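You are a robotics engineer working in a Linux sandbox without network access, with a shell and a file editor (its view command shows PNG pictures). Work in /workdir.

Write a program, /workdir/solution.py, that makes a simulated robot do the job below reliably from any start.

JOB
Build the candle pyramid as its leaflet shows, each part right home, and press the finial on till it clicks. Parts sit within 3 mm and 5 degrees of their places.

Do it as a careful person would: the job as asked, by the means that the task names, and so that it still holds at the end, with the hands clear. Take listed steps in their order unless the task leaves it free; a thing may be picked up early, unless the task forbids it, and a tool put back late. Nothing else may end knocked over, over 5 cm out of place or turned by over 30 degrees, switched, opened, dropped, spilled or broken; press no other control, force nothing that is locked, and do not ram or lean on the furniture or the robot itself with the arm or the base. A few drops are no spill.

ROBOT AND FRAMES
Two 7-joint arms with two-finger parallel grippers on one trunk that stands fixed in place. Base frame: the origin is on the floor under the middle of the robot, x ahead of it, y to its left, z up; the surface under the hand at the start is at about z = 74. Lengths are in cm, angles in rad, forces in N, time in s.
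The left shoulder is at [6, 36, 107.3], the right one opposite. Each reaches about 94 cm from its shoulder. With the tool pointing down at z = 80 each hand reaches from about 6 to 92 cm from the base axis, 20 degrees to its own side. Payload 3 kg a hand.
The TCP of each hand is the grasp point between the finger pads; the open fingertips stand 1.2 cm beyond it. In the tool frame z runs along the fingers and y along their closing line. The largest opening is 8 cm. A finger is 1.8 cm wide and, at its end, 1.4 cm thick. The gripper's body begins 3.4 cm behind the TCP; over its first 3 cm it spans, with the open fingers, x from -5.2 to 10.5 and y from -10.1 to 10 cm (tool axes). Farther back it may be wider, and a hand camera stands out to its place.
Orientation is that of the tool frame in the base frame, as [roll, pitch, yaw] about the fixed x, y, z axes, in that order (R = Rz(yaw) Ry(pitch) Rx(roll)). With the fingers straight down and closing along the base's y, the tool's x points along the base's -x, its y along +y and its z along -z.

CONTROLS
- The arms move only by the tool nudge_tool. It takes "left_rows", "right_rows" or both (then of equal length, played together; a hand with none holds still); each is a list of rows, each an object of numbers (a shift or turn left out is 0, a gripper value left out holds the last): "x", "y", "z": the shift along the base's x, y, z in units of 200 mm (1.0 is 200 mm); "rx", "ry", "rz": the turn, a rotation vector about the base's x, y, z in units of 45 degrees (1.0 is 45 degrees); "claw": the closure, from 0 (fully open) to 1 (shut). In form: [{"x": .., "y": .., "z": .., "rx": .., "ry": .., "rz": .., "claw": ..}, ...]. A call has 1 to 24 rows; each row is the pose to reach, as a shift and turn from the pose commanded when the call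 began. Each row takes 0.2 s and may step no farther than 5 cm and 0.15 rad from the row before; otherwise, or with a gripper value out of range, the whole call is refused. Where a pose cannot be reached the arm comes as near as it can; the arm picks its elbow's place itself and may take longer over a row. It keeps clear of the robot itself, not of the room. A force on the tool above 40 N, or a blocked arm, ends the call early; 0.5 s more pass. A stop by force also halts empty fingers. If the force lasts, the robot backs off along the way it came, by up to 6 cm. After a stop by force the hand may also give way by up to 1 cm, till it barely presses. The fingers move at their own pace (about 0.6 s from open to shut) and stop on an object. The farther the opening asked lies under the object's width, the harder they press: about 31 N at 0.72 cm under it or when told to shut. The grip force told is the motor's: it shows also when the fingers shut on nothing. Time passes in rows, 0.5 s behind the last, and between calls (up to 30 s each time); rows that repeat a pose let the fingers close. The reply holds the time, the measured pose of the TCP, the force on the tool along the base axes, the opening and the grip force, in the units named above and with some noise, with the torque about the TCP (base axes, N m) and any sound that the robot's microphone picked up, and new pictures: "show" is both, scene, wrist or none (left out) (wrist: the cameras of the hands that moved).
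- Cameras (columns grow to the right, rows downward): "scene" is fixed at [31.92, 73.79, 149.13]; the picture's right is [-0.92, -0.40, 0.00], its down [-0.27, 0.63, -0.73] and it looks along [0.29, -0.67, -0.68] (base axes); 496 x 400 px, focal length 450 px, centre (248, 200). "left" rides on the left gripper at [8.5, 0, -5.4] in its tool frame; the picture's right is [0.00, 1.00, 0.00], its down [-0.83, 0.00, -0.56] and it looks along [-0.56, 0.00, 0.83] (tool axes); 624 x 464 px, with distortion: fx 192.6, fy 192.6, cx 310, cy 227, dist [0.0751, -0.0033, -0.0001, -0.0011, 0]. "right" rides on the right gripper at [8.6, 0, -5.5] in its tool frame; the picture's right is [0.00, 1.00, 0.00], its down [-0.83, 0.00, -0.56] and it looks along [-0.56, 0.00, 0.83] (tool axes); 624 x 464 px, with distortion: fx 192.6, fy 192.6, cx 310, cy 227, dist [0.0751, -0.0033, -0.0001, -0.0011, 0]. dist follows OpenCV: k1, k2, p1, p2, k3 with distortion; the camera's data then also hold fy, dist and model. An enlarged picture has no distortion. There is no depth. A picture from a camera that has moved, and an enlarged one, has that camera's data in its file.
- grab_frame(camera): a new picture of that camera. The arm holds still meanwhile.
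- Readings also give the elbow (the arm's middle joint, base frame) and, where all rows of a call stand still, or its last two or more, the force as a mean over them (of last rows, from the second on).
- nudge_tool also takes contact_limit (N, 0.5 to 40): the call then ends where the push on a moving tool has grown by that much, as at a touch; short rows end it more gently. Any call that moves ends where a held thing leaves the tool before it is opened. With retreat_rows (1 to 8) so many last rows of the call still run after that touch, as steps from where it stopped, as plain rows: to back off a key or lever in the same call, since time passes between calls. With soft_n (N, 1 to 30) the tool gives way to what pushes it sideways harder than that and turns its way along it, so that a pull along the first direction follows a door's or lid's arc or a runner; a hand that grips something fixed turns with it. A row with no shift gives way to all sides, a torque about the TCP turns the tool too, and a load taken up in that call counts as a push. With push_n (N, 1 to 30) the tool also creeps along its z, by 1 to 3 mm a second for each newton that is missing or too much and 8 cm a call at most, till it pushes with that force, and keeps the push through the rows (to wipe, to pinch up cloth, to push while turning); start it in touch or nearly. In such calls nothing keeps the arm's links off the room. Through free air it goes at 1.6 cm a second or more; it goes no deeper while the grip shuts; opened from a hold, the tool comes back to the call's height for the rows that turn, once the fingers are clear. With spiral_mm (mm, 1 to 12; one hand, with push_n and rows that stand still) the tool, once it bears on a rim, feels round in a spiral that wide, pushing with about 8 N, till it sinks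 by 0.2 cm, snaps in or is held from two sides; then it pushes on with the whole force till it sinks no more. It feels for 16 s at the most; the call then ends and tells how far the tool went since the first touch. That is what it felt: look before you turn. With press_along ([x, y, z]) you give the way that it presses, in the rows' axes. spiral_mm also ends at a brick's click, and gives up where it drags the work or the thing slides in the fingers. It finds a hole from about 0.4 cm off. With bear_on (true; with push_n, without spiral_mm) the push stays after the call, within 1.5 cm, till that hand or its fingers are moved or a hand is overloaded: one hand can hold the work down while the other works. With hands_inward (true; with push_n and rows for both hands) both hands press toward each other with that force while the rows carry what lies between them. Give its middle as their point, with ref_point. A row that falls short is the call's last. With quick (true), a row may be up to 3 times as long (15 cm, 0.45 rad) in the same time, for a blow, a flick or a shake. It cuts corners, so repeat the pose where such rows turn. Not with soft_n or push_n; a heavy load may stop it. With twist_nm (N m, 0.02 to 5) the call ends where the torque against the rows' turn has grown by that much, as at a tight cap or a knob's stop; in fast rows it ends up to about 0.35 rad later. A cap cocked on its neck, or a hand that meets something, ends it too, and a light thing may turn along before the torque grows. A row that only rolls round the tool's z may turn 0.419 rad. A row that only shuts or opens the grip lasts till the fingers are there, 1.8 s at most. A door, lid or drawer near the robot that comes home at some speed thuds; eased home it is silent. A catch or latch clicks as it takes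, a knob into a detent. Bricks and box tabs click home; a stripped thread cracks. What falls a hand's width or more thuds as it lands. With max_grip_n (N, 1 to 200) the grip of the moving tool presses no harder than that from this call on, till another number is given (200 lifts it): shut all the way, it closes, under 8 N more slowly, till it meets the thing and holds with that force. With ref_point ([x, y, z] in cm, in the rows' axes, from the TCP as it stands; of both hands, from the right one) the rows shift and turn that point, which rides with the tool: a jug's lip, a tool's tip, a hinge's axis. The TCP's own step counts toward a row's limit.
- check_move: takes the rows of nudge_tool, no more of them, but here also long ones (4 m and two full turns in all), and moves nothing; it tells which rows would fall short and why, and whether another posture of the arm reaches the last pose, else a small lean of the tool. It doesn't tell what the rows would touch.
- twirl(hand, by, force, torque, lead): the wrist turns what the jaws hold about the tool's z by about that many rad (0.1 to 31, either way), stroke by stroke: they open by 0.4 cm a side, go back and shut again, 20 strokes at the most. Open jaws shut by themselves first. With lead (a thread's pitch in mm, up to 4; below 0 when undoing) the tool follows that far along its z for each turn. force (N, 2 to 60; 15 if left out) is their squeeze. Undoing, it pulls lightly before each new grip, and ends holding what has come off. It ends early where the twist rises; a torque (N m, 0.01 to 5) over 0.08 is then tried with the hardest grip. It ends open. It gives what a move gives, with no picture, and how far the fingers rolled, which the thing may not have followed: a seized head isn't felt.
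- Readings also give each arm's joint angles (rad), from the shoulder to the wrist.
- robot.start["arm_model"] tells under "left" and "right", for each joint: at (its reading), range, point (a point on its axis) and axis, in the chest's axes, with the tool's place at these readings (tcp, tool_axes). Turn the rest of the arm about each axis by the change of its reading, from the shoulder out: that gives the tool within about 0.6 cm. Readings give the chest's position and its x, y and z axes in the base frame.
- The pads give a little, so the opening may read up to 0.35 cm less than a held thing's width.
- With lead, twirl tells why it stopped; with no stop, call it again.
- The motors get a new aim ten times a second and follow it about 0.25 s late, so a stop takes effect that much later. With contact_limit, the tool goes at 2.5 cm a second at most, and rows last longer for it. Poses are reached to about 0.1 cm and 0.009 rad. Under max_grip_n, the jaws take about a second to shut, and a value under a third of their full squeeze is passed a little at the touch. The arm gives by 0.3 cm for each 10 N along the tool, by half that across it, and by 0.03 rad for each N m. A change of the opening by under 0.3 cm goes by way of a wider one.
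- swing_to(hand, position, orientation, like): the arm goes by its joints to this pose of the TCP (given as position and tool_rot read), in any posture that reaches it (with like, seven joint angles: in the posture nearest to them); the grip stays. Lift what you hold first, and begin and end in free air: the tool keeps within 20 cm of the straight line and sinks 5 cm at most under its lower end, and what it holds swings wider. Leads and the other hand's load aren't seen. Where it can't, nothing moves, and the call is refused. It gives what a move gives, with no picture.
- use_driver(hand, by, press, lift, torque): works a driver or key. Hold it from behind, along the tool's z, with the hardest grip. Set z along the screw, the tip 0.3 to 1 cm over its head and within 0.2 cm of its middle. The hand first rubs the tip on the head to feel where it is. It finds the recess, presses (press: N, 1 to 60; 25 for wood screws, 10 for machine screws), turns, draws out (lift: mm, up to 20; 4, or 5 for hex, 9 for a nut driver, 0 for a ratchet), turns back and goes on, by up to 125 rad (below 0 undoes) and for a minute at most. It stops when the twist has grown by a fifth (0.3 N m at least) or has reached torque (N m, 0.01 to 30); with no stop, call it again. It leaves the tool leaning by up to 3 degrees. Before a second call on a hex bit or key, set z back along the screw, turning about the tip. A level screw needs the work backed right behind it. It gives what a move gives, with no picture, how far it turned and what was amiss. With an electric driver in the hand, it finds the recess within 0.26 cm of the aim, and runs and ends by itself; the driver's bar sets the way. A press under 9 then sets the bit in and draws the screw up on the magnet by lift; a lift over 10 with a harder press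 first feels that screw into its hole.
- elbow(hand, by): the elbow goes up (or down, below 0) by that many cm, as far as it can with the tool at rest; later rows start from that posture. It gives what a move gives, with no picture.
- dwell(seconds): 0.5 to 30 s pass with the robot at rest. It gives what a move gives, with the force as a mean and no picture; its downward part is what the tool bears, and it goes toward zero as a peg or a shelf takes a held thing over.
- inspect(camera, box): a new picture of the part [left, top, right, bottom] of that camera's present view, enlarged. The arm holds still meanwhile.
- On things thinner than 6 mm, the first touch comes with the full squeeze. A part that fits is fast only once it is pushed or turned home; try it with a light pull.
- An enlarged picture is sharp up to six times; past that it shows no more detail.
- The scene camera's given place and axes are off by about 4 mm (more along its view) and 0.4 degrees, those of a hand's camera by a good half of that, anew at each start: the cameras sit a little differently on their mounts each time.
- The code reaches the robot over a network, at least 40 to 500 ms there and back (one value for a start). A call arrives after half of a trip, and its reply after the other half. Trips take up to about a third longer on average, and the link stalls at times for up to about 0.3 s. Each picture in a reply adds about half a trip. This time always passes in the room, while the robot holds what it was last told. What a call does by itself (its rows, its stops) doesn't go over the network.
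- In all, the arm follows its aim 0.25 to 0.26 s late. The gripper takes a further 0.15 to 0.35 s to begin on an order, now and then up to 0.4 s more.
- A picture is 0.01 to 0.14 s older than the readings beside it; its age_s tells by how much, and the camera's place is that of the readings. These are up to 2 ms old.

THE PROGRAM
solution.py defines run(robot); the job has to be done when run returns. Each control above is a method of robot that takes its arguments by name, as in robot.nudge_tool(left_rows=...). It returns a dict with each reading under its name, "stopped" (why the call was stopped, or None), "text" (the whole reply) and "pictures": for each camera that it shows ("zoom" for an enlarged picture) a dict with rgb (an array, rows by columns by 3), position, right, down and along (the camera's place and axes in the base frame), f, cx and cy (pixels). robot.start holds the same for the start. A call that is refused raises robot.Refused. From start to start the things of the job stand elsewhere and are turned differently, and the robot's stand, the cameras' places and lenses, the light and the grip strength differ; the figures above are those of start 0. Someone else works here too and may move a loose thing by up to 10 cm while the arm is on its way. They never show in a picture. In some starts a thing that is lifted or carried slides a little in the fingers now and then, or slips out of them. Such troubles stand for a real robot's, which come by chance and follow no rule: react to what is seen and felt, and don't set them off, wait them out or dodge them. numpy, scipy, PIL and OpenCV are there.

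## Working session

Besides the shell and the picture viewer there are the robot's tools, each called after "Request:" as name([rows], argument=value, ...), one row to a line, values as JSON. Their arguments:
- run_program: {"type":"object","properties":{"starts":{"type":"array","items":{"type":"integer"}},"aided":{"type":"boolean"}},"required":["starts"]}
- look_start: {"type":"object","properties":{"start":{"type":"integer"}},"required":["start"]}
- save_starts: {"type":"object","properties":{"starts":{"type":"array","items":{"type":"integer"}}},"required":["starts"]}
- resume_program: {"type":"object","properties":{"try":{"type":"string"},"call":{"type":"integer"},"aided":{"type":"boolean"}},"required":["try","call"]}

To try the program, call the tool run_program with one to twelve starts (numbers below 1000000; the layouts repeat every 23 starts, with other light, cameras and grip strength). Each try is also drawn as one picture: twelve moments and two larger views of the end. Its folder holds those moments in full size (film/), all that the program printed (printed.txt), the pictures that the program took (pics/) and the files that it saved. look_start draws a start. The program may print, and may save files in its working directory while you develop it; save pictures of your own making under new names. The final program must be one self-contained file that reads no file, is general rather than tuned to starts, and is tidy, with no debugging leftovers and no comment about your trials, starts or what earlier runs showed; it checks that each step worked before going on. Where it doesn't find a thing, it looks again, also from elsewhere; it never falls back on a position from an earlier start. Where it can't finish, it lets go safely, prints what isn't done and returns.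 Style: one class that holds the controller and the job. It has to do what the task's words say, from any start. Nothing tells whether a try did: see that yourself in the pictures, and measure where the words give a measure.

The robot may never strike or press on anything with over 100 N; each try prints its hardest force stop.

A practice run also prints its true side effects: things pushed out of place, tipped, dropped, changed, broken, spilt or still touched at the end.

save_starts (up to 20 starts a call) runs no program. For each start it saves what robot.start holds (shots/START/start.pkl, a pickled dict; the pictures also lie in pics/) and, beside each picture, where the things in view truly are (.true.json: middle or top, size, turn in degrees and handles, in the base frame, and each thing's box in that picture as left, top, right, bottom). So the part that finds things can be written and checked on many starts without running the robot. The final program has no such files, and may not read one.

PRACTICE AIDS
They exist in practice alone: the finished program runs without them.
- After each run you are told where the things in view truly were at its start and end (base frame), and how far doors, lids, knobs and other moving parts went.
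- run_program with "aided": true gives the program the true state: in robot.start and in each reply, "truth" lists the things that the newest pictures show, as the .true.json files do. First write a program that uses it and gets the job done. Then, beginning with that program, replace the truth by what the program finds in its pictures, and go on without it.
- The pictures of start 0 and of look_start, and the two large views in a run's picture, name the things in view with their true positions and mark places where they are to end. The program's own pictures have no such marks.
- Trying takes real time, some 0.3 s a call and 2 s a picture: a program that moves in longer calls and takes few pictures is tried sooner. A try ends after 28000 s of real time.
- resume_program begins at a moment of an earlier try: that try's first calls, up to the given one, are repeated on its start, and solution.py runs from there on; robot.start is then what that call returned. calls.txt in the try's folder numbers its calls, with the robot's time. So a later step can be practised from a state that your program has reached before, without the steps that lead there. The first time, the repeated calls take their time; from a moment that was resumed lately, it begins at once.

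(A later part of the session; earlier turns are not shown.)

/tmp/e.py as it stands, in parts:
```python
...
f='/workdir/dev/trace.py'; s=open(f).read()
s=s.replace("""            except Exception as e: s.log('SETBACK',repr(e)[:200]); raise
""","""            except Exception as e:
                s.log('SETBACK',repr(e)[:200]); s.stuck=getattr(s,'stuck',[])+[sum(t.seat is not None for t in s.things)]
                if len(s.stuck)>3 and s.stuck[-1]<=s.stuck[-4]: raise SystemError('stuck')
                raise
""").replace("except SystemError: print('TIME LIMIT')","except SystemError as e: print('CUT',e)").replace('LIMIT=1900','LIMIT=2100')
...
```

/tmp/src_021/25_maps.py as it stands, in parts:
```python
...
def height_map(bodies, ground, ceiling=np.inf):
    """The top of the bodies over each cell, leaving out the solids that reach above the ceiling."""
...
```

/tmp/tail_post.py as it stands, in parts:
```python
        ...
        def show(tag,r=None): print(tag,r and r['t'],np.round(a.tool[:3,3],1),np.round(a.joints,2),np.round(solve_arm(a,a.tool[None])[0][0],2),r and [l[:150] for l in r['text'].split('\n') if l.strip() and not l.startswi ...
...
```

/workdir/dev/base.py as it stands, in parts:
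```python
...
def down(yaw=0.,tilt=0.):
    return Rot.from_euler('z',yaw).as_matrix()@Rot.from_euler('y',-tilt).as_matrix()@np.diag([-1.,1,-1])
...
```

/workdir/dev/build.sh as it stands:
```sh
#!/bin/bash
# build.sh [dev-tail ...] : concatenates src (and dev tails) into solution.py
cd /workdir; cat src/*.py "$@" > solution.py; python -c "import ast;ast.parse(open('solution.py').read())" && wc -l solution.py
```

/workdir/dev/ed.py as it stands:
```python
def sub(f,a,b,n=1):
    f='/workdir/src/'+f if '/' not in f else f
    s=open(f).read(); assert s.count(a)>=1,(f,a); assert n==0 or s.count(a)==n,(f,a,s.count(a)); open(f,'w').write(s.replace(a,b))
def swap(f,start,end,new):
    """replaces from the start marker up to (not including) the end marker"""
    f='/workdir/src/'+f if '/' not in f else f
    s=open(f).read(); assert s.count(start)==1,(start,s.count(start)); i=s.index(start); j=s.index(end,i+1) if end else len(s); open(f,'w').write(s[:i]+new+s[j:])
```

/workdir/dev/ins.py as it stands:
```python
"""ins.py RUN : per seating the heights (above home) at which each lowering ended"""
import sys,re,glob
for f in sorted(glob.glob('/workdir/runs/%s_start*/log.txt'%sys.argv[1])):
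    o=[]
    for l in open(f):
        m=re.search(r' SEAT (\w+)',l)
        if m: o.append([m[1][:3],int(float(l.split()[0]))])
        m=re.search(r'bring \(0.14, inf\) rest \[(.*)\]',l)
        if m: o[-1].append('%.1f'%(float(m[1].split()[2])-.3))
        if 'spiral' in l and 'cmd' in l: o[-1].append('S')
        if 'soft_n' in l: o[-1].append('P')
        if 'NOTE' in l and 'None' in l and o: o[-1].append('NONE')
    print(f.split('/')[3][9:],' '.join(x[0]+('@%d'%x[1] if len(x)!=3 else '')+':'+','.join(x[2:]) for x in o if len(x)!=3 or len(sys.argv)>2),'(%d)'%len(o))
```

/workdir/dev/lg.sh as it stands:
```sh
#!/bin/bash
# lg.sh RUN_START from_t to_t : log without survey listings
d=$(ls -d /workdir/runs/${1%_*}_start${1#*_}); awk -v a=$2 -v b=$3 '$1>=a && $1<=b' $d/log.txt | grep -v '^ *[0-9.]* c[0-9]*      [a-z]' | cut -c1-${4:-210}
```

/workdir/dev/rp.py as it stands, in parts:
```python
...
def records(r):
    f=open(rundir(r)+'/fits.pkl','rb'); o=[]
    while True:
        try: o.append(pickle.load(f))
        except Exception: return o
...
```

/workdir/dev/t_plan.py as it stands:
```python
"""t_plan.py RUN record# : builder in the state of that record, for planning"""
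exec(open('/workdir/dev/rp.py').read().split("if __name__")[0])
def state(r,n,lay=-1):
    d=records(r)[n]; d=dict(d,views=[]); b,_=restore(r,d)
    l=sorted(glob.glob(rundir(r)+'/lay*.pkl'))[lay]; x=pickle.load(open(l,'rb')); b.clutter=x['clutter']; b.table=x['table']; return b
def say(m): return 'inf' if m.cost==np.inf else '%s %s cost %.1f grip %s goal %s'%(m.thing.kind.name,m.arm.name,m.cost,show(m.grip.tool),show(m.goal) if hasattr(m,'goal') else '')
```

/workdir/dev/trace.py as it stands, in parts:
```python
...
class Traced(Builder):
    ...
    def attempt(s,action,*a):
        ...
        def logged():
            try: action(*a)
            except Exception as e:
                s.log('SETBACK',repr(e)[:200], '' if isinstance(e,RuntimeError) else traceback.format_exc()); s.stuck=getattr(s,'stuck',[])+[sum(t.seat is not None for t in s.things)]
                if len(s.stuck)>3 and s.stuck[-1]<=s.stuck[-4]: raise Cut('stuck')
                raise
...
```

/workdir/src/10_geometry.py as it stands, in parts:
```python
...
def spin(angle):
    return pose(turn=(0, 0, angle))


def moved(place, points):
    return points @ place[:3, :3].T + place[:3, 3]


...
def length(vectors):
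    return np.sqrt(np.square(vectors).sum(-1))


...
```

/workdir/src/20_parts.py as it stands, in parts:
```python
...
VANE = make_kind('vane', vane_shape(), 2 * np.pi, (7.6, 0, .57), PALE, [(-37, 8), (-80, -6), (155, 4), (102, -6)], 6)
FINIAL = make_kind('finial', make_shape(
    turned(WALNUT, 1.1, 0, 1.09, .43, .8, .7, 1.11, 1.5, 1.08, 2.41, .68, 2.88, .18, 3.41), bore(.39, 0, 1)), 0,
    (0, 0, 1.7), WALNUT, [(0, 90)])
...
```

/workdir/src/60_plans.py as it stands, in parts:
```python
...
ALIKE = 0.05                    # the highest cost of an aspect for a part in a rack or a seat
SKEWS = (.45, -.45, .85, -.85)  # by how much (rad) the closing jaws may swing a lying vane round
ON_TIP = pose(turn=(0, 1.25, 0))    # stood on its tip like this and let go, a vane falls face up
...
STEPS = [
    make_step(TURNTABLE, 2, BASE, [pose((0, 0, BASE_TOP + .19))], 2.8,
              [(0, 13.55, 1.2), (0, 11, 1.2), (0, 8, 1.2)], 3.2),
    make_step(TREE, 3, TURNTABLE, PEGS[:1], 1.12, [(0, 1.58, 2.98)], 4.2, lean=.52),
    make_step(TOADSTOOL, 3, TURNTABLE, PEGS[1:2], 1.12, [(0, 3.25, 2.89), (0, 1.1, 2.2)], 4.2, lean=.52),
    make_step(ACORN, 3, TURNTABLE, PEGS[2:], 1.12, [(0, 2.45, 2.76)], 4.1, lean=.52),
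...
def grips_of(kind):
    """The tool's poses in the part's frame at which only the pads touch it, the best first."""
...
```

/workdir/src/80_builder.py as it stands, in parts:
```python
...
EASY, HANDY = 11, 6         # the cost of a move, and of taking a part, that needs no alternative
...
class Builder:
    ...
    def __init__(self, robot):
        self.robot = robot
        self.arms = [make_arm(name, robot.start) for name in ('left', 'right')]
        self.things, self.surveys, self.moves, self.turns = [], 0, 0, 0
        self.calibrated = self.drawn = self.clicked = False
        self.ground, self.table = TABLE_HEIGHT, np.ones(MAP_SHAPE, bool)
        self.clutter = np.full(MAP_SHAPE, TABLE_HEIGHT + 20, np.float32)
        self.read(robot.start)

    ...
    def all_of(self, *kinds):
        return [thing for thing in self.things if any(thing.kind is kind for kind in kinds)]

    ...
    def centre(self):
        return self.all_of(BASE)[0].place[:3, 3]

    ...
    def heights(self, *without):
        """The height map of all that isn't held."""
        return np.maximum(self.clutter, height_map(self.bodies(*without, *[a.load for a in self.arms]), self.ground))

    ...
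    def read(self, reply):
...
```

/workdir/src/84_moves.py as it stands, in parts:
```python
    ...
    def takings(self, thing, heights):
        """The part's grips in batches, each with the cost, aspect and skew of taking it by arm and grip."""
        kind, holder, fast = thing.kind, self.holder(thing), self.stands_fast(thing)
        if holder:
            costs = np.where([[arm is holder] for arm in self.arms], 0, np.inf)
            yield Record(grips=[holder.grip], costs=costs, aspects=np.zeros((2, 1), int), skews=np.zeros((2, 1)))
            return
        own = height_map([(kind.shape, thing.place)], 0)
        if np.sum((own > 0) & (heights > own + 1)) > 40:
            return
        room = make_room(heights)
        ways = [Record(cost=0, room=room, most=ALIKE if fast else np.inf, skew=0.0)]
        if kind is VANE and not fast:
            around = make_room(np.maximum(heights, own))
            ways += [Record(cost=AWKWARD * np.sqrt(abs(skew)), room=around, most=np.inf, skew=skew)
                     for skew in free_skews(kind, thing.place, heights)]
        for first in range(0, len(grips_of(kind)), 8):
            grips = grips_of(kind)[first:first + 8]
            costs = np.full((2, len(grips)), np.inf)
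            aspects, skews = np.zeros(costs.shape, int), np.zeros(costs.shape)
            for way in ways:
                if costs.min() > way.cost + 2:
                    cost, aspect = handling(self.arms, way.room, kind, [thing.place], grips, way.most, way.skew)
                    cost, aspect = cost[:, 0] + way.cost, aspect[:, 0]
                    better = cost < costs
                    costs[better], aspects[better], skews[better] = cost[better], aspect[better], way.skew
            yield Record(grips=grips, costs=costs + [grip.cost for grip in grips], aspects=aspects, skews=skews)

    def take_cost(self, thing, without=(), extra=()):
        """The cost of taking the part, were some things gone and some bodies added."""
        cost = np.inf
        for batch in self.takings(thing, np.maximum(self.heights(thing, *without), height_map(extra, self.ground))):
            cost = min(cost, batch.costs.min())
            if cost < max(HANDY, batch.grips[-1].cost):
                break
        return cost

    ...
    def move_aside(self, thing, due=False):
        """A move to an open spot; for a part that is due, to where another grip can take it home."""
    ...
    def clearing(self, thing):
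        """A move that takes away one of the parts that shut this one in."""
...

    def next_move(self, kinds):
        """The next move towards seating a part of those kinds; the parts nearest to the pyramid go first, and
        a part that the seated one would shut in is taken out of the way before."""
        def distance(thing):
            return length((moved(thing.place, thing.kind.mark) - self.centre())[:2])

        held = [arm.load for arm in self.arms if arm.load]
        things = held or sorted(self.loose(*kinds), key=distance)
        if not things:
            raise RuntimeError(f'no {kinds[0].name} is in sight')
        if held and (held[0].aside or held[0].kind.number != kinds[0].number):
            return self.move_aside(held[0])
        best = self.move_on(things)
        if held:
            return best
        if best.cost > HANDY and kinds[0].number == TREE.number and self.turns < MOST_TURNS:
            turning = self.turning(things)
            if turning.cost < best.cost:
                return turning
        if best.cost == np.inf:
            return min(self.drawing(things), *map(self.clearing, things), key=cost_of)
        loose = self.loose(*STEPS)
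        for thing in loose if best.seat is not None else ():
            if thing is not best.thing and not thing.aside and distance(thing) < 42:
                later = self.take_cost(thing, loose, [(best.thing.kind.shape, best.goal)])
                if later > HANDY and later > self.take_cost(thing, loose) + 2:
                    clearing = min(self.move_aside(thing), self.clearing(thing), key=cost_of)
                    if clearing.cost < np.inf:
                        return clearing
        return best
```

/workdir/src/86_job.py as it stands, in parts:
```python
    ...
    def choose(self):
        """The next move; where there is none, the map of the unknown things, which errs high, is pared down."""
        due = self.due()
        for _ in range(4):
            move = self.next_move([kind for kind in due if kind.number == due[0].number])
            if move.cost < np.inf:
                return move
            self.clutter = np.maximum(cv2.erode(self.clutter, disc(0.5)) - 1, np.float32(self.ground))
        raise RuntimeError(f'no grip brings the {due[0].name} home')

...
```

```bash
cd /workdir && export OMP_NUM_THREADS=1 && cp -r src bak/src_027 && python - <<'EOF'
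exec(open('/workdir/dev/ed.py').read())
swap('84_moves.py','''        loose = self.loose(*STEPS)
        for thing in loose if best.seat''',None,'''        rescue = self.rescuing(best.thing) if best.seat is not None else None
        return rescue or best
''')
sub('84_moves.py','''    def next_move(self, kinds):
        """The next move towards seating a part of those kinds; the parts nearest to the pyramid go first, and
        a part that the seated one would shut in is taken out of the way before."""
        def distance(thing):
            return length((moved(thing.place, thing.kind.mark) - self.centre())[:2])

        held = [arm.load for arm in self.arms if arm.load]
        things = held or sorted(self.loose(*kinds), key=distance)
''','''    def distance(self, thing):
        return length((moved(thing.place, thing.kind.mark) - self.centre())[:2])

    def rescuing(self, part):
        """A move that takes another part out of the way, if this one and its like would shut it in from their
        seats, however their carrier spins."""
        kind, carrier, loose = part.kind, self.carrier(part.kind), self.loose(*STEPS)
        seated = height_map([(kind.shape, carrier.place @ spin(k * np.pi / 9) @ seat) for seat in kind.seats
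                             for k in range(18 // len(kind.seats) if carrier.kind.key else 1)], self.ground)
        for thing in loose:
            if thing is not part and not thing.aside and self.distance(thing) < 42:
                later = self.take_cost(thing, loose, seated)
                if later > (EASY if thing.kind.number == kind.number else HANDY) and (
                        later > self.take_cost(thing, loose) + 2):
                    move = min(self.move_aside(thing), self.clearing(thing), key=cost_of)
                    if move.cost < np.inf:
                        return move
        return None

    def next_move(self, kinds):
        """The next move towards seating a part of those kinds; the parts nearest to the pyramid go first."""
        held = [arm.load for arm in self.arms if arm.load]
        things = held or sorted(self.loose(*kinds), key=self.distance)
''')
sub('84_moves.py','''    def take_cost(self, thing, without=(), extra=()):
        """The cost of taking the part, were some things gone and some bodies added."""
        cost = np.inf
        for batch in self.takings(thing, np.maximum(self.heights(thing, *without), height_map(extra, self.ground))):
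''','''    def take_cost(self, thing, without=(), added=0):
        """The cost of taking the part, were some things gone and the heights of others added."""
        cost = np.inf
        for batch in self.takings(thing, np.maximum(self.heights(thing, *without), added)):
''')
sub('84_moves.py',"if kind is VANE and not fast:","if (kind is VANE or self.stuck) and not fast:")
sub('80_builder.py',"self.calibrated = self.drawn = self.clicked = False","self.calibrated = self.drawn = self.clicked = self.stuck = False")
sub('86_job.py','''        """The next move; where there is none, the map of the unknown things, which errs high, is pared down."""
        due = self.due()
        for _ in range(4):
''','''        """The next move. Where there is none, the map of the unknown things, which errs high, is pared down, and
        at last the jaws may swing any part round."""
        due = self.due()
        for self.stuck in False, False, False, True:
''')
sub('60_plans.py',"may swing a lying vane round","may swing a lying part round")
sub('/workdir/dev/trace.py',"s.stuck=getattr(s,'stuck',[])+","s.stalls=getattr(s,'stalls',[])+")
sub('/workdir/dev/trace.py',"if len(s.stuck)>3 and s.stuck[-1]<=s.stuck[-4]","if len(s.stalls)>3 and s.stalls[-1]<=s.stalls[-4]")
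EOF
cat > /tmp/t.py <<'EOF'
exec(open('/workdir/dev/t_plan.py').read())
b=state('027_138',240); f=b.all_of(FINIAL)[0]; b.stuck=True
print(show(f.place),'take',b.take_cost(f),len(grips_of(FINIAL)))
t=time.time(); m=b.choose(); print(say(m),m.skew,time.time()-t)
R=records('027_138')
for n,d in enumerate(R):
    if d['what']=='refit' and d['things'][d['thing']][0]=='vane': break
for n in range(n,len(R)):
    if R[n]['things'][R[n]['thing']][0]=='vane' and R[n]['t']>600: break
b=state('027_138',n,0); print([(t.kind.name,t.seat) for t in b.things if t.kind.carrier and t.seat is None]); t=time.time(); m=b.choose(); print(say(m),m.skew,time.time()-t)
EOF
python /tmp/t.py; ls dev/lay*.pkl | wc -l;  dev/ev.sh 027_148 | grep -B6 -A6 SETBACK | cut -c1-170; grep -h "CLINGS" runs/027*/log.txt | cut -c1-80; grep -h "  free " runs/027*/log.txt | awk '{k=$4; s=$0; sub(/.*\[/,"",s); sub(/\]/,"",s); split(s,a," "); n[k]++; if(!(k in m)||a[1]<m[k])m[k]=a[1]; t[k]+=a[1]} END{for(k in n)print k,n[k],m[k],t[k]/n[k]}'
```

```text
(51.74 -2.70 75.21 | -85.4 83.1 -0.1) take 8.97940997425404 184
finial right cost 20.9 grip (-0.75 0.00 2.10 | -0.0 90.0 0.0) goal (58.30 -15.00 76.08 | -0.0 90.0 0.0) -0.45 7.7521021366119385
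23
 226.3 FETCH acorn right cost 3.1 seat 0  goal (63.16 7.13 77.18 | -0.0 -0.0 89.7)
 269.7 SEAT acorn right cost 1.5 seat 0  goal (63.16 7.13 77.18 | -0.0 -0.0 89.7)
 303.5   NOTE acorn 0 off [-0.04  0.    0.04] 1.1 deg
 303.5 FETCH toadstool left cost 5.1 seat 0  goal (65.02 13.79 77.22 | 0.0 0.0 60.3)
 320.1   fit#50 toadstool loose FAILED ['0.00/0.02', '0.00/0.02', '0.00/0.02'] sh 0.7 d [0. 0. 0.] [-0. -0.  0.] (87.88 36.94 74.0
 320.1 TROUBLE ('the toadstool is not where it was expected')
 320.1 SETBACK ('the toadstool is not where it was expected') 
 325.9 SURVEY
 376.7 REVIEW
 376.7 stock#74 missing []
 387.1 FETCH fir tree left cost 4.3 seat 0  goal (69.89 8.88 77.16 | -0.0 -0.0 -164.7)
 414.0 SEAT fir tree left cost 4.6 seat 0  goal (69.89 8.88 77.16 | 0.0 -0.0 -179.7)
 450.0   NOTE fir tree 0 off [-0.01 -0.    0.04] 0.3 deg
 134.5 c51   CLINGS vane [0.23 0.13 0.54]
 150.7 c51   CLINGS vane [0.29 0.14 0.38]
1115.5 c660   CLINGS vane [0.29 0.14 0.48]
1118.4 c663   CLINGS vane [0.29 0.14 0.49]
1121.2 c666   CLINGS vane [0.27 0.12 0.49]
 143.9 c50   CLINGS vane [0.25 0.38 0.13]
 508.9 c208   CLINGS pillar [0.17 0.52 0.02]
 160.3 c56   CLINGS vane [0.35 0.1  0.41]
finial 13 0.13 0.423077
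fir 15 0.19 0.356667
pillar 27 0.31 0.482593
acorn 13 0.25 0.444615
vane 89 0.15 0.472921
hub 12 0.26 0.469167
turntable 12 0.59 0.631667
candle 50 0.37 0.4636
bridge 12 0.32 0.43
toadstool 13 0.2 0.483077/tmp/t.py:4: UserWarning: Gimbal lock detected. Setting third angle to zero since it is not possible to uniquely determine all angles.
  t=time.time(); m=b.choose(); print(say(m),m.skew,time.time()-t)
Traceback (most recent call last):
  File "/tmp/t.py", line 9, in <module>
    if R[n]['things'][R[n]['thing']][0]=='vane' and R[n]['t']>600: break
                      ~~~~^^^^^^^^^
KeyError: 'thing'
```

```bash
cd /workdir && export OMP_NUM_THREADS=1 && cat > /tmp/t.py <<'EOF'
exec(open('/workdir/dev/t_plan.py').read())
import warnings; warnings.filterwarnings('ignore')
R=records('027_138')
for n in range(len(R)):
    if R[n]['what']=='refit' and R[n]['things'][R[n]['thing']][0]=='vane' and R[n]['t']>600: break
b=state('027_138',n,0); print([(t.kind.name,t.seat) for t in b.things if t.kind.carrier and t.seat is None]); t=time.time(); m=b.choose(); print(say(m),m.skew,time.time()-t)
EOF
python /tmp/t.py; grep -l "1115.5 c660" runs/027*/log.txt; (python -W ignore dev/mock.py $(seq 0 22) > /tmp/mock_new.txt 2>&1 &) ; ls /tmp/mock* dev/*.txt 2>/dev/null
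```

```text
[('vane', None), ('vane', None), ('vane', None), ('vane', None), ('vane', None), ('vane', None), ('finial', None)]
finial right cost 19.5 grip (-0.80 0.00 1.70 | -0.0 90.0 0.0) goal (58.79 -36.29 75.18 | 45.0 90.0 0.0) 0.0 7.264627933502197
runs/027_start145/log.txt
```

```bash
cd /workdir && python dev/ins.py 027; for f in runs/027_start*; do echo -n "$(basename $f): "; grep -E "^ *[0-9.]+ c[0-9]+ (FETCH|LAY_DOWN|TURN|SETBACK|SET_DOWN)|SECURE [a-z]+ [0-9]|heard: (thud|pop|snap)" $f/log.txt | sed -E 's/.*(FETCH|LAY_DOWN|TURN|SETBACK|SET_DOWN|SECURE|heard:) ([a-zA-Z]{3}).*/\1\2/; s/FETCH//; s/LAY_DOWN.*/v/' | tr '\n' ' '; echo; done
```

```text
138 van@875:1.3,0.0 (18)
140 van@1012:1.2,1.2,1.2,-0.1 van@1088:1.3,-0.0 (19)
141 hub@943:2.9,2.9,-0.0 van@1245:1.1,1.1,-0.1 (19)
142 fin@1316:1.1,-0.0 (19)
143 can@451:1.4,-0.0 can@505:1.2,0.0 van@1054:-0.0,NONE van@1117:1.2,-0.1 van@1206:1.2,-0.1 (19)
145 tur@115:2.8,0.0 hub@807:3.0,0.1 (19)
148 can@591:1.4,0.1 can@644:1.3,0.0 van@1382:-0.1,NONE fin@1456:0.2,NONE (20)
150 van@1308:1.2,-0.1 fin@1464:1.0,1.1,1.1,0.0 (19)
155 tur@172:2.8,2.8,-0.1 can@669:1.4,0.0 van@1004:0.8,-0.2 (19)
156  (19)
158 van@1013:1.2,1.2,1.2,-0.1 fin@1067:1.0,0.0 (19)
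159  (19)
027_start138: van v tur aco toa fir can can can can pil pil bri hub van van van v van van van van SETBACKRun SETBACKRun SETBACKRun SETBACKRun 
027_start140: van v tur toa fir aco can can can can pil pil bri hub van van van van van van fin heard:sna 
027_start141: tur aco TURNtur fir toa v toa can can can can pil pil bri hub van van van van van van fin heard:sna 
027_start142: van v tur fir toa aco v aco can can can can pil pil bri hub van van v van van van van van fin heard:sna 
027_start143: tur toa TURNtur fir aco can can can can v can pil pil bri hub van van van van v van van TURNvan van fin heard:sna 
027_start145: tur aco toa TURNtur fir can can can can v can pil fin v pil bri hub van van van van van TURNvan van v van fin heard:sna 
027_start148: van v tur aco toa SETBACKRun fir toa can can can can pil pil bri hub van van van v van v van van van van fin fin heard:sna 
027_start150: van v tur TURNtur TURNtur aco TURNtur fir pil v pil v TURNtur toa can can can can pil pil van v bri hub van van van van van van fin heard:sna 
027_start155: van v tur aco TURNtur toa TURNtur fir pil v toa can can can can pil pil bri hub van van van van van van fin heard:sna 
027_start156: tur aco toa fir v fir v fir can can can can pil pil bri hub van van van van van van fin heard:sna 
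027_start158: van v tur aco toa fir can can can can pil pil bri hub van van van van van van v van fin heard:sna 
027_start159: van v tur toa fir v fir aco can can can can pil pil bri hub van v van van van van van van v van fin heard:sna 
```

```bash
cd /workdir && dev/lg.sh 027_148 1400 1440 190 | grep -v travel | head -30; echo; dev/lg.sh 027_148 1470 1580 190 | grep -v "travel\|post" | head -60
```

```text
1401.7 c698    bring () rest [-0.01  0.   -0.02] 0.7 deg
1401.7 c700   spin hub 0.3
1401.7 c700   fit#244 hub seated OK ['0.44/0.58'] sh 1.1 d [0.   0.01 0.02] [0.  0.4 1.3] (66.03 9.98 90.58 | 1.8 -1.7 20.0)
1401.7 c700   fit#245 vane held OK ['0.59/0.66'] sh 0.9 d [-0.02 -0.04 -0.04] [-0.   0.4  0.1] (66.29 11.75 94.28 | -0.7 -2.6 78.3)
1401.7 c700    reg [-0.07  0.02 -0.02]
1404.0 c701    bring () rest [-0.05  0.04 -0.07] 0.3 deg
1407.6 c702    bring (0.14, inf) rest [-0.01  0.05  0.22] 0.4 deg
1407.6 c704   fit#246 vane held OK ['0.57/0.67'] sh 0.8 d [ 0.01 -0.03  0.05] [0.4 0.2 0.1] (66.34 11.90 92.40 | 0.2 -2.3 79.7)
1410.1 c705    cmd r 2 {} (66.72 13.91 93.47 | 178.9 2.9 -100.1) F [1.0, 0.0, 0.3] w 2.32 0.0
1410.1 c706   free vane [0.36 0.19 0.17]
1413.6 c709   spin hub 0.0
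1413.6 c709   fit#247 hub seated OK ['0.42/0.51'] sh 0.9 d [-0.01 -0.05  0.03] [-0.1 -0.1 -0.9] (65.98 9.92 90.58 | 1.8 -1.2 18.8)
1413.6 c709   fit#248 vane loose OK ['0.30/0.36', '0.08/0.11', '0.00/0.00', '0.49/0.53', '0.12/0.15', '0.00/0.00'] sh 1.5 d [ 0.08  0.16 -0.  ] [-6.2 -4.2  1.4] (66.43 11.97 92.45 | -5.5 3.2
1413.6 c709   NOTE vane None off [0. 0. 0.] 0.0 deg
1413.6 c709    post left True [-29.  31.  16.] [-0.  -0.8 -0.2  2.8  0.8  1.2 -1.8]
1420.4 c712    straighten right 8.6 [-0.1  0.1  0.6  2.1  1.1  0.9 -2. ] [ 0.3  0.1  0.1  2.1  1.1  0.9 -2. ]
1420.4 c712    post right True [ -9. -22.   8.] [ 0.3  0.1  0.1  2.1  1.1  0.9 -2. ]
1424.8 c714    post left True [15. 15. 14.] [ 0.1  0.8 -0.   1.   0.6  1.5 -1.8]
1430.2 c716    post right True [-19.  -8.  14.] [ 0.7  0.1 -0.   2.1 -0.8  0.7  1.3]
1430.2 c717 REVIEW
1430.2 c717   spin hub 0.7
1430.2 c717   fit#249 hub seated OK ['0.36/0.45'] sh 2.2 d [0.01 0.01 0.01] [-0.1  0.3 -1.4] (65.99 9.93 90.59 | 1.8 -0.9 17.5)
1430.2 c717   fit#250 vane loose OK ['0.59/0.63', '0.06/0.10', '0.00/0.00'] sh 3.2 d [-0.08  0.02 -0.05] [ 1.1  5.6 -0.8] (66.35 12.00 92.40 | 0.2 3.1 79.8)
1430.2 c717 FETCH finial left cost 7.9 seat 0  grip (-0.68 0.00 2.42 | 180.0 65.0 180.0) skew 0.00 asp | 0.0 0.0 30.0) goal (66.01 9.91 92.33 | 0.2 0.0 -132.5) cpu 318
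1439.3 c719    straighten right 28.0 [ 0.5 -0.5 -0.6  2.5 -0.3  1.1  0.1] [-0.1 -0.4 -0.   2.5 -0.   1.  -0.1]

1472.2 c736    bring () rest [0.03 0.02 0.08] 0.4 deg
1475.8 c737    bring () rest [ 0.17 -0.    0.24] 0.4 deg
1475.8 c739   spin hub 0.3
1475.8 c739   fit#256 hub seated OK ['0.48/0.57'] sh 0.7 d [-0.01  0.01  0.01] [ 0.2 -0.   0.4] (66.04 9.96 90.51 | 0.1 -0.2 19.8)
1475.8 c739   fit#257 finial held OK ['0.63/0.71'] sh 1.6 d [-0.02 -0.06 -0.01] [0.3 0.1 0.1] (66.17 9.90 94.23 | -0.1 0.7 -132.6)
1475.8 c739    reg [-0.   -0.03  0.03]
1478.2 c740    bring () rest [-0.03  0.04 -0.08] 0.2 deg
1481.5 c741    cmd l 12 {'contact_limit': 5} (66.52 10.53 94.90 | 179.2 65.1 46.5) F [1.0, -0.2, 1.1] w 2.11 14.9 TOUCH 12 
1481.5 c741    bring (0.14, inf) rest [0.03 0.   0.45] 0.2 deg
1481.5 c743   fit#258 finial held OK ['0.49/0.70', '0.18/0.30', '0.30/0.42', '0.16/0.30'] sh 1.1 d [ 0.02  0.04 -0.03] [-0.5 -0.2 -0.1] (66.08 10.00 92.44 | 0.4 0.1 -132.7)
1484.3 c744    cmd l 7 {'contact_limit': 8} (66.50 10.56 94.90 | 178.8 65.2 46.2) F [-0.3, 0.3, 1.1] w 2.11 15.1 TOUCH 4 (
1486.4 c745    cmd l 10 {'contact_limit': 14} (66.47 10.60 94.88 | 178.1 65.4 45.5) F [0.2, 1.0, 2.0] w 2.11 15.3 TOUCH 6 (
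1489.3 c746    cmd l 14 {'contact_limit': 22} (66.51 10.54 94.89 | 178.4 65.5 45.7) F [0.0, 0.1, 3.7] w 2.11 15.3 TOUCH 11 
1490.8 c747    cmd l 2 {} (66.53 10.54 94.84 | 179.5 65.3 46.7) F [0.5, -0.2, 2.9] w 3.48 0.0
1490.8 c748   free finial [0.13 0.11 0.07]
1494.3 c751   spin hub -0.7
1494.3 c751   fit#259 hub seated OK ['0.30/0.37'] sh 0.7 d [-0.16 -0.05  0.  ] [ 0.1 -0.  -0.8] (65.88 9.91 90.52 | 0.2 -0.2 19.1)
1494.3 c751   fit#260 finial loose OK ['0.51/0.65', '0.40/0.53', '0.28/0.37'] sh 1.6 d [0.13 0.1  0.11] [0.1 0.4 0.1] (66.00 10.00 92.43 | -0.4 0.1 -132.8)
1494.3 c751   NOTE finial None off [0. 0. 0.] 0.0 deg
1508.8 c757    straighten left 10.5 [-0.  -0.2  0.3  2.4  0.9  0.8 -1.6] [ 0.3 -0.2 -0.   2.4  0.8  0.7 -1.5]
1513.2 c760 REVIEW
1513.2 c760   spin hub 0.3
1513.2 c760   fit#261 hub seated OK ['0.26/0.33'] sh 1.7 d [-0.03  0.05  0.01] [ 0.3 -0.2  0.2] (65.85 9.96 90.53 | 0.4 -0.5 19.3)
1513.2 c760   fit#262 finial loose OK ['0.48/0.59', '0.48/0.59', '0.21/0.26'] sh 4.3 d [-0.01 -0.03  0.01] [-0.4  0.  -1. ] (66.00 9.97 92.44 | -0.1 -0.2 -133.8)
1513.2 c760 FETCH finial left cost 0.4 seat 0  grip (-0.00 0.00 2.85 | 180.0 0.0 180.0) skew 0.00 asp | 0.0 0.0 60.0) goal (66.01 9.91 92.33 | 0.1 -0.1 -85.7) cpu 328
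1518.7 c762   fit#263 finial loose OK ['0.62/0.69'] sh 0.8 d [ 0.03 -0.02 -0.02] [-0.3 -0.3  0.2] (66.02 9.96 92.43 | 0.3 -0.3 -133.7)
1522.7 c765   fit#264 finial loose OK ['0.66/0.72'] sh 0.9 d [0.   0.01 0.  ] [ 0.5 -0.  -0.5] (66.03 9.97 92.43 | -0.0 0.1 -134.2)
1528.4 c768    cmd l 2 {} (65.99 9.97 95.23 | -179.9 -0.1 105.8) F [-0.1, 0.4, 0.2] w 2.11 15.4
1530.4 c770   fit#265 finial held OK ['0.63/0.69'] sh 0.9 d [ 0.01 -0.01 -0.01] [ 0.  0. -0.] (66.11 9.95 96.02 | -0.1 0.1 -74.3)
1530.4 c770 SEAT finial left cost 0.0 seat 0  grip (-0.03 -0.00 2.82 | 180.0 0.0 -180.0) skew 0.00 asp | 0.0 0.0 0.0) goal (66.01 9.91 92.33 | 0.2 -0.0 -115.7) cpu 329
1537.3 c774   fit#266 finial held OK ['0.57/0.63'] sh 1.8 d [0.05 0.03 0.06] [-0.1  0.  -0. ] (66.01 9.98 96.97 | 0.2 0.0 -115.5)
1537.3 c776   spin hub 0.3
1537.3 c776   fit#267 hub seated OK ['0.32/0.40'] sh 1.1 d [ 0.    0.07 -0.01] [ 0.1 -0.1 -0.6] (66.02 9.97 90.52 | -0.0 -0.2 18.7)
1540.4 c777    bring () rest [-0.    0.01 -0.  ] 0.1 deg
1542.4 c778    bring () rest [-0.09  0.08  0.04] 0.2 deg
1542.4 c780   spin hub 0.7
1542.4 c780   fit#268 hub seated OK ['0.36/0.46'] sh 0.8 d [ 0.01 -0.01  0.  ] [-0.   0.3  0.9] (66.03 9.97 90.52 | 0.0 0.0 19.6)
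1542.4 c780   fit#269 finial held OK ['0.59/0.66'] sh 1.7 d [-0.02 -0.06  0.01] [-0.2  0.3  0. ] (65.90 10.00 94.07 | 0.0 -0.3 -115.4)
1542.4 c780    reg [-0.02 -0.1  -0.04]
1544.8 c781    bring () rest [ 0.01 -0.06  0.08] 0.3 deg
1548.3 c782    cmd l 14 {'contact_limit': 5} (66.01 9.98 95.11 | 179.8 -0.1 64.5) F [-0.3, 0.0, 0.1] w 2.11 15.0 heard: snap TOUCH 14 
1548.3 c782    bring (0.14, inf) rest [-0.   -0.08  0.28] 0.2 deg
1548.3 c784   fit#270 finial held OK ['0.52/0.66', '0.52/0.66', '0.30/0.40', '0.29/0.40'] sh 1.6 d [0.   0.05 0.03] [-0.2  0.4  0. ] (66.03 9.94 92.35 | -0.4 -0.2 -115.5)
1551.2 c785    cmd l 2 {} (66.02 9.98 95.11 | 179.8 -0.1 64.6) F [0.5, -0.1, -0.5] w 3.52 0.0
1551.2 c786   free finial [0.5  0.24 0.22]
1554.6 c789   spin hub 1.0
1554.6 c789   fit#271 hub seated OK ['0.32/0.43'] sh 0.8 d [ 0.04 -0.01 -0.03] [0.3 0.1 1.1] (66.07 9.97 90.51 | 0.2 -0.1 19.5)
1554.6 c789   fit#272 finial loose OK ['0.50/0.59', '0.50/0.59'] sh 1.7 d [-0.02 -0.    0.02] [-0.1  0.1  0.2] (66.04 9.96 92.33 | -0.1 0.1 -115.2)
1554.6 c789   NOTE finial 0 off [-0.02 -0.    0.02] 0.1 deg
1566.6 c795    straighten left 2.1 [-0.  -0.1  0.4  2.4  1.   0.6 -1.8] [-0.  -0.1  0.4  2.4  1.   0.6 -1.8]
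1570.0 c798 REVIEW
1570.0 c798   spin turntable 2.0
1570.0 c798   fit#273 turntable seated OK ['0.67/0.75'] sh 2.5 d [-0.03  0.04  0.01] [0.1 0.1 2.2] (66.02 9.93 76.46 | 0.0 -0.0 -10.4)
1570.0 c798   fit#274 fir tree seated OK ['0.63/0.72'] sh 3.4 d [-0.01 -0.1   0.05] [ 0.1  0.  -0.2] (69.92 9.08 77.25 | -0.1 -0.0 -176.4)
1570.0 c798   fit#275 toadstool seated OK ['0.42/0.52'] sh 3.1 d [0.13 0.1  0.05] [0.2 0.  0. ] (64.78 13.76 77.25 | -0.1 0.1 -116.0)
1570.0 c798   fit#276 acorn seated OK ['0.48/0.55'] sh 3.0 d [-0.07  0.1   0.05] [-0.1 -0.   0. ] (63.34 6.95 77.25 | 0.0 0.1 93.7)
1570.0 c798   fit#277 candle seated OK ['0.57/0.63'] sh 2.4 d [0.03 0.01 0.  ] [-0.1  0.2  0.1] (59.42 4.39 76.45 | 0.1 0.2 47.6)
1570.0 c798   fit#278 candle seated OK ['0.57/0.66'] sh 2.3 d [-0.01 -0.01 -0.  ] [-0.3 -0.3  0.1] (59.40 15.43 76.44 | 0.3 0.2 179.8)
1570.0 c798   fit#279 candle seated OK ['0.54/0.65'] sh 1.7 d [-0.04  0.06  0.01] [ 0.2 -0.   0.1] (72.56 15.48 76.45 | 0.1 0.0 -5.2)
1570.0 c798   fit#280 candle seated OK ['0.52/0.59'] sh 2.2 d [ 0.03  0.04 -0.02] [-0.  -0.4  0.3] (72.60 4.39 76.43 | -0.1 -0.4 0.2)
```

```bash
cd /workdir && dev/lg.sh 027_143 1065 1110 190 | grep -v "travel\|post" | head -24; echo; dev/lg.sh 027_155 1015 1050 190 | grep -v "travel\|post" | head -30
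```

```text
1069.6 c569   fit#194 vane held OK ['0.58/0.61'] sh 1.7 d [0.04 0.08 0.07] [ 0.7 -1.6 -0. ] (76.47 -1.55 97.40 | 3.9 -0.9 -40.2)
1069.6 c571   spin hub -0.7
1069.6 c571   fit#195 hub seated OK ['0.54/0.63'] sh 0.7 d [-0.05 -0.03  0.01] [ 0.  -0.1 -0.4] (75.03 -0.08 90.61 | -1.6 -1.8 79.7)
1071.8 c572    bring () rest [-0.07  0.03  0.04] 0.2 deg
1073.8 c573    bring () rest [0.25 0.26 0.12] 0.1 deg
1073.8 c575   spin hub 0.0
1073.8 c575   fit#196 hub seated OK ['0.56/0.66'] sh 0.7 d [0.01 0.02 0.01] [ 0.  -0.  -0.2] (75.04 -0.06 90.62 | -1.6 -1.8 79.5)
1073.8 c575   fit#197 vane held OK ['0.61/0.65'] sh 1.3 d [-0.04  0.01 -0.03] [ 0.2 -0.  -0.1] (76.65 -1.21 94.41 | 2.6 -0.3 -40.3)
1073.8 c575    reg [0.03 0.08 0.03]
1075.7 c576    bring () rest [-0.   -0.05 -0.12] 0.4 deg
1079.5 c577    cmd r 14 {'contact_limit': 5} (78.01 -2.63 93.43 | -178.0 -7.3 -40.2) F [0.8, 0.0, 0.6] w 1.13 26.1 TOUCH 14 
1079.5 c577    bring (0.14, inf) rest [0.02 0.04 0.29] 0.4 deg
1079.5 c579   fit#198 vane held OK ['0.57/0.63'] sh 1.2 d [0.03 0.03 0.  ] [ 0.1 -0.5  0. ] (76.59 -1.31 92.43 | 3.0 -0.5 -40.2)
1081.3 c580    cmd r 2 {} (77.93 -2.54 93.42 | -178.0 -7.3 -40.2) F [0.0, 1.0, -0.1] w 2.36 0.1
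1081.3 c581   free vane [0.49 0.18 0.2 ]
1084.5 c584   spin hub 1.3
1084.5 c584   fit#199 hub seated OK ['0.39/0.48'] sh 1.2 d [ 0.03 -0.18 -0.03] [0.1 0.2 3.3] (75.10 -0.23 90.60 | -1.4 -1.8 82.9)
1084.5 c584   fit#200 vane loose OK ['0.54/0.57', '0.06/0.12', '0.00/0.00', '0.54/0.57', '0.06/0.13', '0.00/0.00'] sh 1.8 d [-0.07 -0.14 -0.01] [-3.6  5.7 -1.8] (76.57 -1.63 92.39 | -4.1 2.0
1084.5 c584   NOTE vane None off [0. 0. 0.] 0.0 deg
1091.4 c587    straighten right 10.9 [-0.   0.1  0.4  2.   0.7  0.7 -1.3] [ 0.4  0.1  0.1  2.   0.7  0.7 -1.4]
1097.6 c592 REVIEW
1097.6 c592   spin hub -2.3
1097.6 c592   fit#201 hub seated OK ['0.45/0.52'] sh 2.7 d [-0.1   0.   -0.04] [ 0.7  0.7 -1.8] (75.00 -0.22 90.56 | -0.5 -2.5 81.1)
1097.6 c592   fit#202 vane loose OK ['0.45/0.48', '0.06/0.10', '0.00/0.00', '0.51/0.52', '0.04/0.08', '0.00/0.00'] sh 4.0 d [0.02 0.11 0.01] [ 5.3 -2.4  0. ] (76.59 -1.52 92.41 | 1.5 3.5 -38

1015.6 c590   fit#192 vane held OK ['0.58/0.63'] sh 1.1 d [ 0.06  0.05 -0.18] [ 0.7 -0.6 -0.1] (72.06 10.77 97.47 | 1.5 -2.8 14.1)
1015.6 c592   spin hub 0.3
1015.6 c592   fit#193 hub seated OK ['0.57/0.65'] sh 1.7 d [-0.02 -0.05 -0.05] [-0.4 -0.9 -0. ] (70.24 10.24 90.60 | 2.6 -0.9 -45.8)
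1018.0 c593    bring () rest [-0.04  0.05 -0.  ] 1.0 deg
1020.0 c594    bring () rest [ 0.04  0.02 -0.02] 1.0 deg
1020.0 c596   spin hub 0.7
1020.0 c596   fit#194 hub seated OK ['0.50/0.57'] sh 1.5 d [0.04 0.01 0.02] [ 0.2 -0.5 -0.3] (70.28 10.25 90.63 | 3.1 -1.1 -46.1)
1020.0 c596   fit#195 vane held OK ['0.52/0.59', '0.52/0.59', '0.17/0.25', '0.23/0.29'] sh 1.1 d [-0.04  0.01 -0.01] [ 0.1 -0.2  0. ] (72.01 10.68 94.35 | 1.5 -3.0 14.1)
1020.0 c596    reg [ 0.07 -0.03  0.1 ]
1022.5 c597    bring () rest [-0.04  0.11  0.01] 1.1 deg
1025.1 c598    cmd l 14 {'contact_limit': 5} (74.20 11.03 94.97 | 178.0 1.2 -165.8) F [0.2, -0.2, -0.4] w 1.15 15.1 TOUCH 10 
1025.1 c598    bring (0.14, inf) rest [ 0.08 -0.06  1.14] 1.1 deg
1027.0 c600    bring () rest [ 0.01  0.03 -0.01] 1.1 deg
1027.0 c602   spin hub -1.0
1027.0 c602   fit#196 hub seated OK ['0.52/0.57'] sh 1.5 d [-0.07 -0.02 -0.03] [ 0.5  0.7 -2. ] (70.20 10.22 90.62 | 2.2 -0.4 -47.8)
1027.0 c602   fit#197 vane held OK ['0.51/0.59', '0.51/0.59', '0.14/0.22', '0.19/0.29'] sh 1.0 d [-0.13 -0.03  0.34] [-0.2  7.4 -0.1] (71.92 10.69 94.76 | 2.8 4.6 14.3)
1027.0 c602    reg [ 0.05 -0.04  0.11]
1029.7 c603    bring () rest [ 0.03 -0.12  0.1 ] 0.4 deg
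1033.4 c604    bring (0.14, inf) rest [0.06 0.13 0.1 ] 0.1 deg
1033.4 c606   fit#198 vane held OK ['0.58/0.68'] sh 1.0 d [-0.12 -0.07  0.09] [-1.8  3.  -0. ] (72.07 10.73 92.34 | -1.0 2.8 12.8)
1036.2 c607    cmd l 2 {} (74.13 11.17 93.64 | -179.5 6.7 -167.1) F [-0.7, -0.5, -0.1] w 2.23 0.0
1036.2 c608   free vane [0.51 0.26 0.14]
1039.4 c611   spin hub 2.0
1039.4 c611   fit#199 hub seated OK ['0.50/0.59'] sh 1.1 d [-0.04 -0.04 -0.03] [0.2 0.1 1.7] (70.15 10.18 90.61 | 0.5 -0.0 -45.5)
1039.4 c611   fit#200 vane loose OK ['0.56/0.59', '0.03/0.05', '0.00/0.00'] sh 2.2 d [ 0.01  0.1  -0.01] [-1.1  3.  -0.1] (72.09 10.77 92.41 | -0.0 2.7 14.4)
1039.4 c611   NOTE vane 1 off [0. 0. 0.] 0.0 deg
1039.4 c611 FETCH vane left cost 4.3 seat 4  grip (2.10 0.00 1.32 | 180.0 0.0 180.0) skew 0.00 asp | 21.0 0.0 0.0) goal (68.20 9.67 92.39 | -0.2 0.5 -165.5) cpu 197
1047.0 c613    straighten left 2.3 [ 0.1  0.5 -0.3  2.   0.2  0.9 -1.1] [ 0.1  0.5 -0.3  2.   0.2  0.9 -1.1]
1047.0 c614   fit#201 vane loose OK ['0.67/0.69', '0.05/0.07', '0.58/0.73'] sh 1.1 d [-0.07  0.03  0.  ] [-0.  0. -0.] (57.89 42.30 76.08 | -35.7 7.4 -47.2)
```

```bash
cd /workdir && grep -n " 1040\.[0-9]" runs/027_start138/calls.txt | head -5 | cut -c1-140; dev/build.sh dev/trace.py; cat /tmp/mock_new.txt
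```

```text
639:639 1040.4 s nudge_tool
640:640 1040.5 s inspect
641:641 1040.6 s inspect
2386 solution.py
```

Request:
resume_program(try="027_start138", call=639)

```text
start 138: the program crashed; ended at 1040 s after 0 calls; force stops 0; side effects: none; picture: runs/028_start138/film.png
truly, at the start (base frame, cm): pyramid base middle [66.0, 10.0, 76.6], turned -90.0 degrees; turntable middle [64.7, 42.2, 83.4], turned -71.0 degrees; wooden fir tree middle [63.1, 23.9, 77.0], turned -2.0 degrees; wooden toadstool middle [49.3, 40.0, 77.2], turned 90.0 degrees; wooden acorn middle [51.1, 17.4, 76.6], turned 68.0 degrees; candle middle [77.3, 46.9, 78.1], turned -93.0 degrees; candle middle [77.0, 41.4, 78.1], turned -93.0 degrees; candle middle [76.6, 35.9, 78.1], turned -93.0 degrees; candle middle [76.3, 30.4, 78.1], turned -93.0 degrees; turned pillar middle [63.8, 31.2, 81.9], turned -93.0 degrees; turned pillar middle [69.8, 30.8, 81.9], turned -93.0 degrees; bridge bar middle [73.9, -27.9, 75.6], turned 132.0 degrees; vane hub middle [60.1, -41.6, 74.9], turned 46.0 degrees; vane middle [46.1, -18.8, 75.1], turned -138.0 degrees; vane middle [56.2, -12.5, 76.7], turned -90.0 degrees; vane middle [71.8, -12.4, 75.6], turned 156.0 degrees
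truly, at the end (base frame, cm): pyramid base middle [66.0, 10.0, 76.6], turned -90.0 degrees; turntable middle [66.0, 10.0, 84.9], turned 148.0 degrees; wooden fir tree middle [68.2, 13.4, 80.2], turned 56.0 degrees; wooden toadstool middle [62.0, 10.2, 79.5], turned 11.0 degrees; wooden acorn middle [67.9, 6.5, 79.8], turned -171.0 degrees; candle middle [59.4, 15.6, 79.6], turned 177.0 degrees; candle middle [59.4, 4.5, 79.6], turned 2.0 degrees; candle middle [72.6, 4.4, 79.6], turned 0.0 degrees; candle middle [72.6, 15.6, 79.6], turned -56.0 degrees; turned pillar middle [66.0, 17.8, 81.7], turned -120.0 degrees; turned pillar middle [66.0, 2.3, 81.7], turned -137.0 degrees; bridge bar middle [66.0, 10.0, 87.9], turned 90.0 degrees; vane hub middle [66.0, 10.0, 91.4], turned -168.0 degrees; vane middle [59.1, 8.6, 92.3], turned -168.0 degrees; vane middle [72.8, 11.5, 92.3], turned 12.0 degrees; vane middle [63.8, 3.3, 92.3], turned -108.0 degrees
Traceback (most recent call last):
  File "solution.py", line 2382, in run
    b=Traced(robot); _B.append(b)
  File "solution.py", line 2300, in __init__
    s.f=open('log.txt','w'); s.d=open('fits.pkl','wb'); s.t=0; s.n=0; s.calls=0; s.fits=0; s.brief=[]; s.quiet=False; super().__init__(robot)
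                                                                                                                      ~~~~~~~~~~~~~~~~^^^^^^^
  File "solution.py", line 1350, in __init__
    self.arms = [make_arm(name, robot.start) for name in ('left', 'right')]
                 ~~~~~~~~^^^^^^^^^^^^^^^^^^^
  File "solution.py", line 989, in make_arm
    picture = start['pictures'][name]
              ~~~~~~~~~~~~~~~~~^^^^^^
KeyError: 'left'
```

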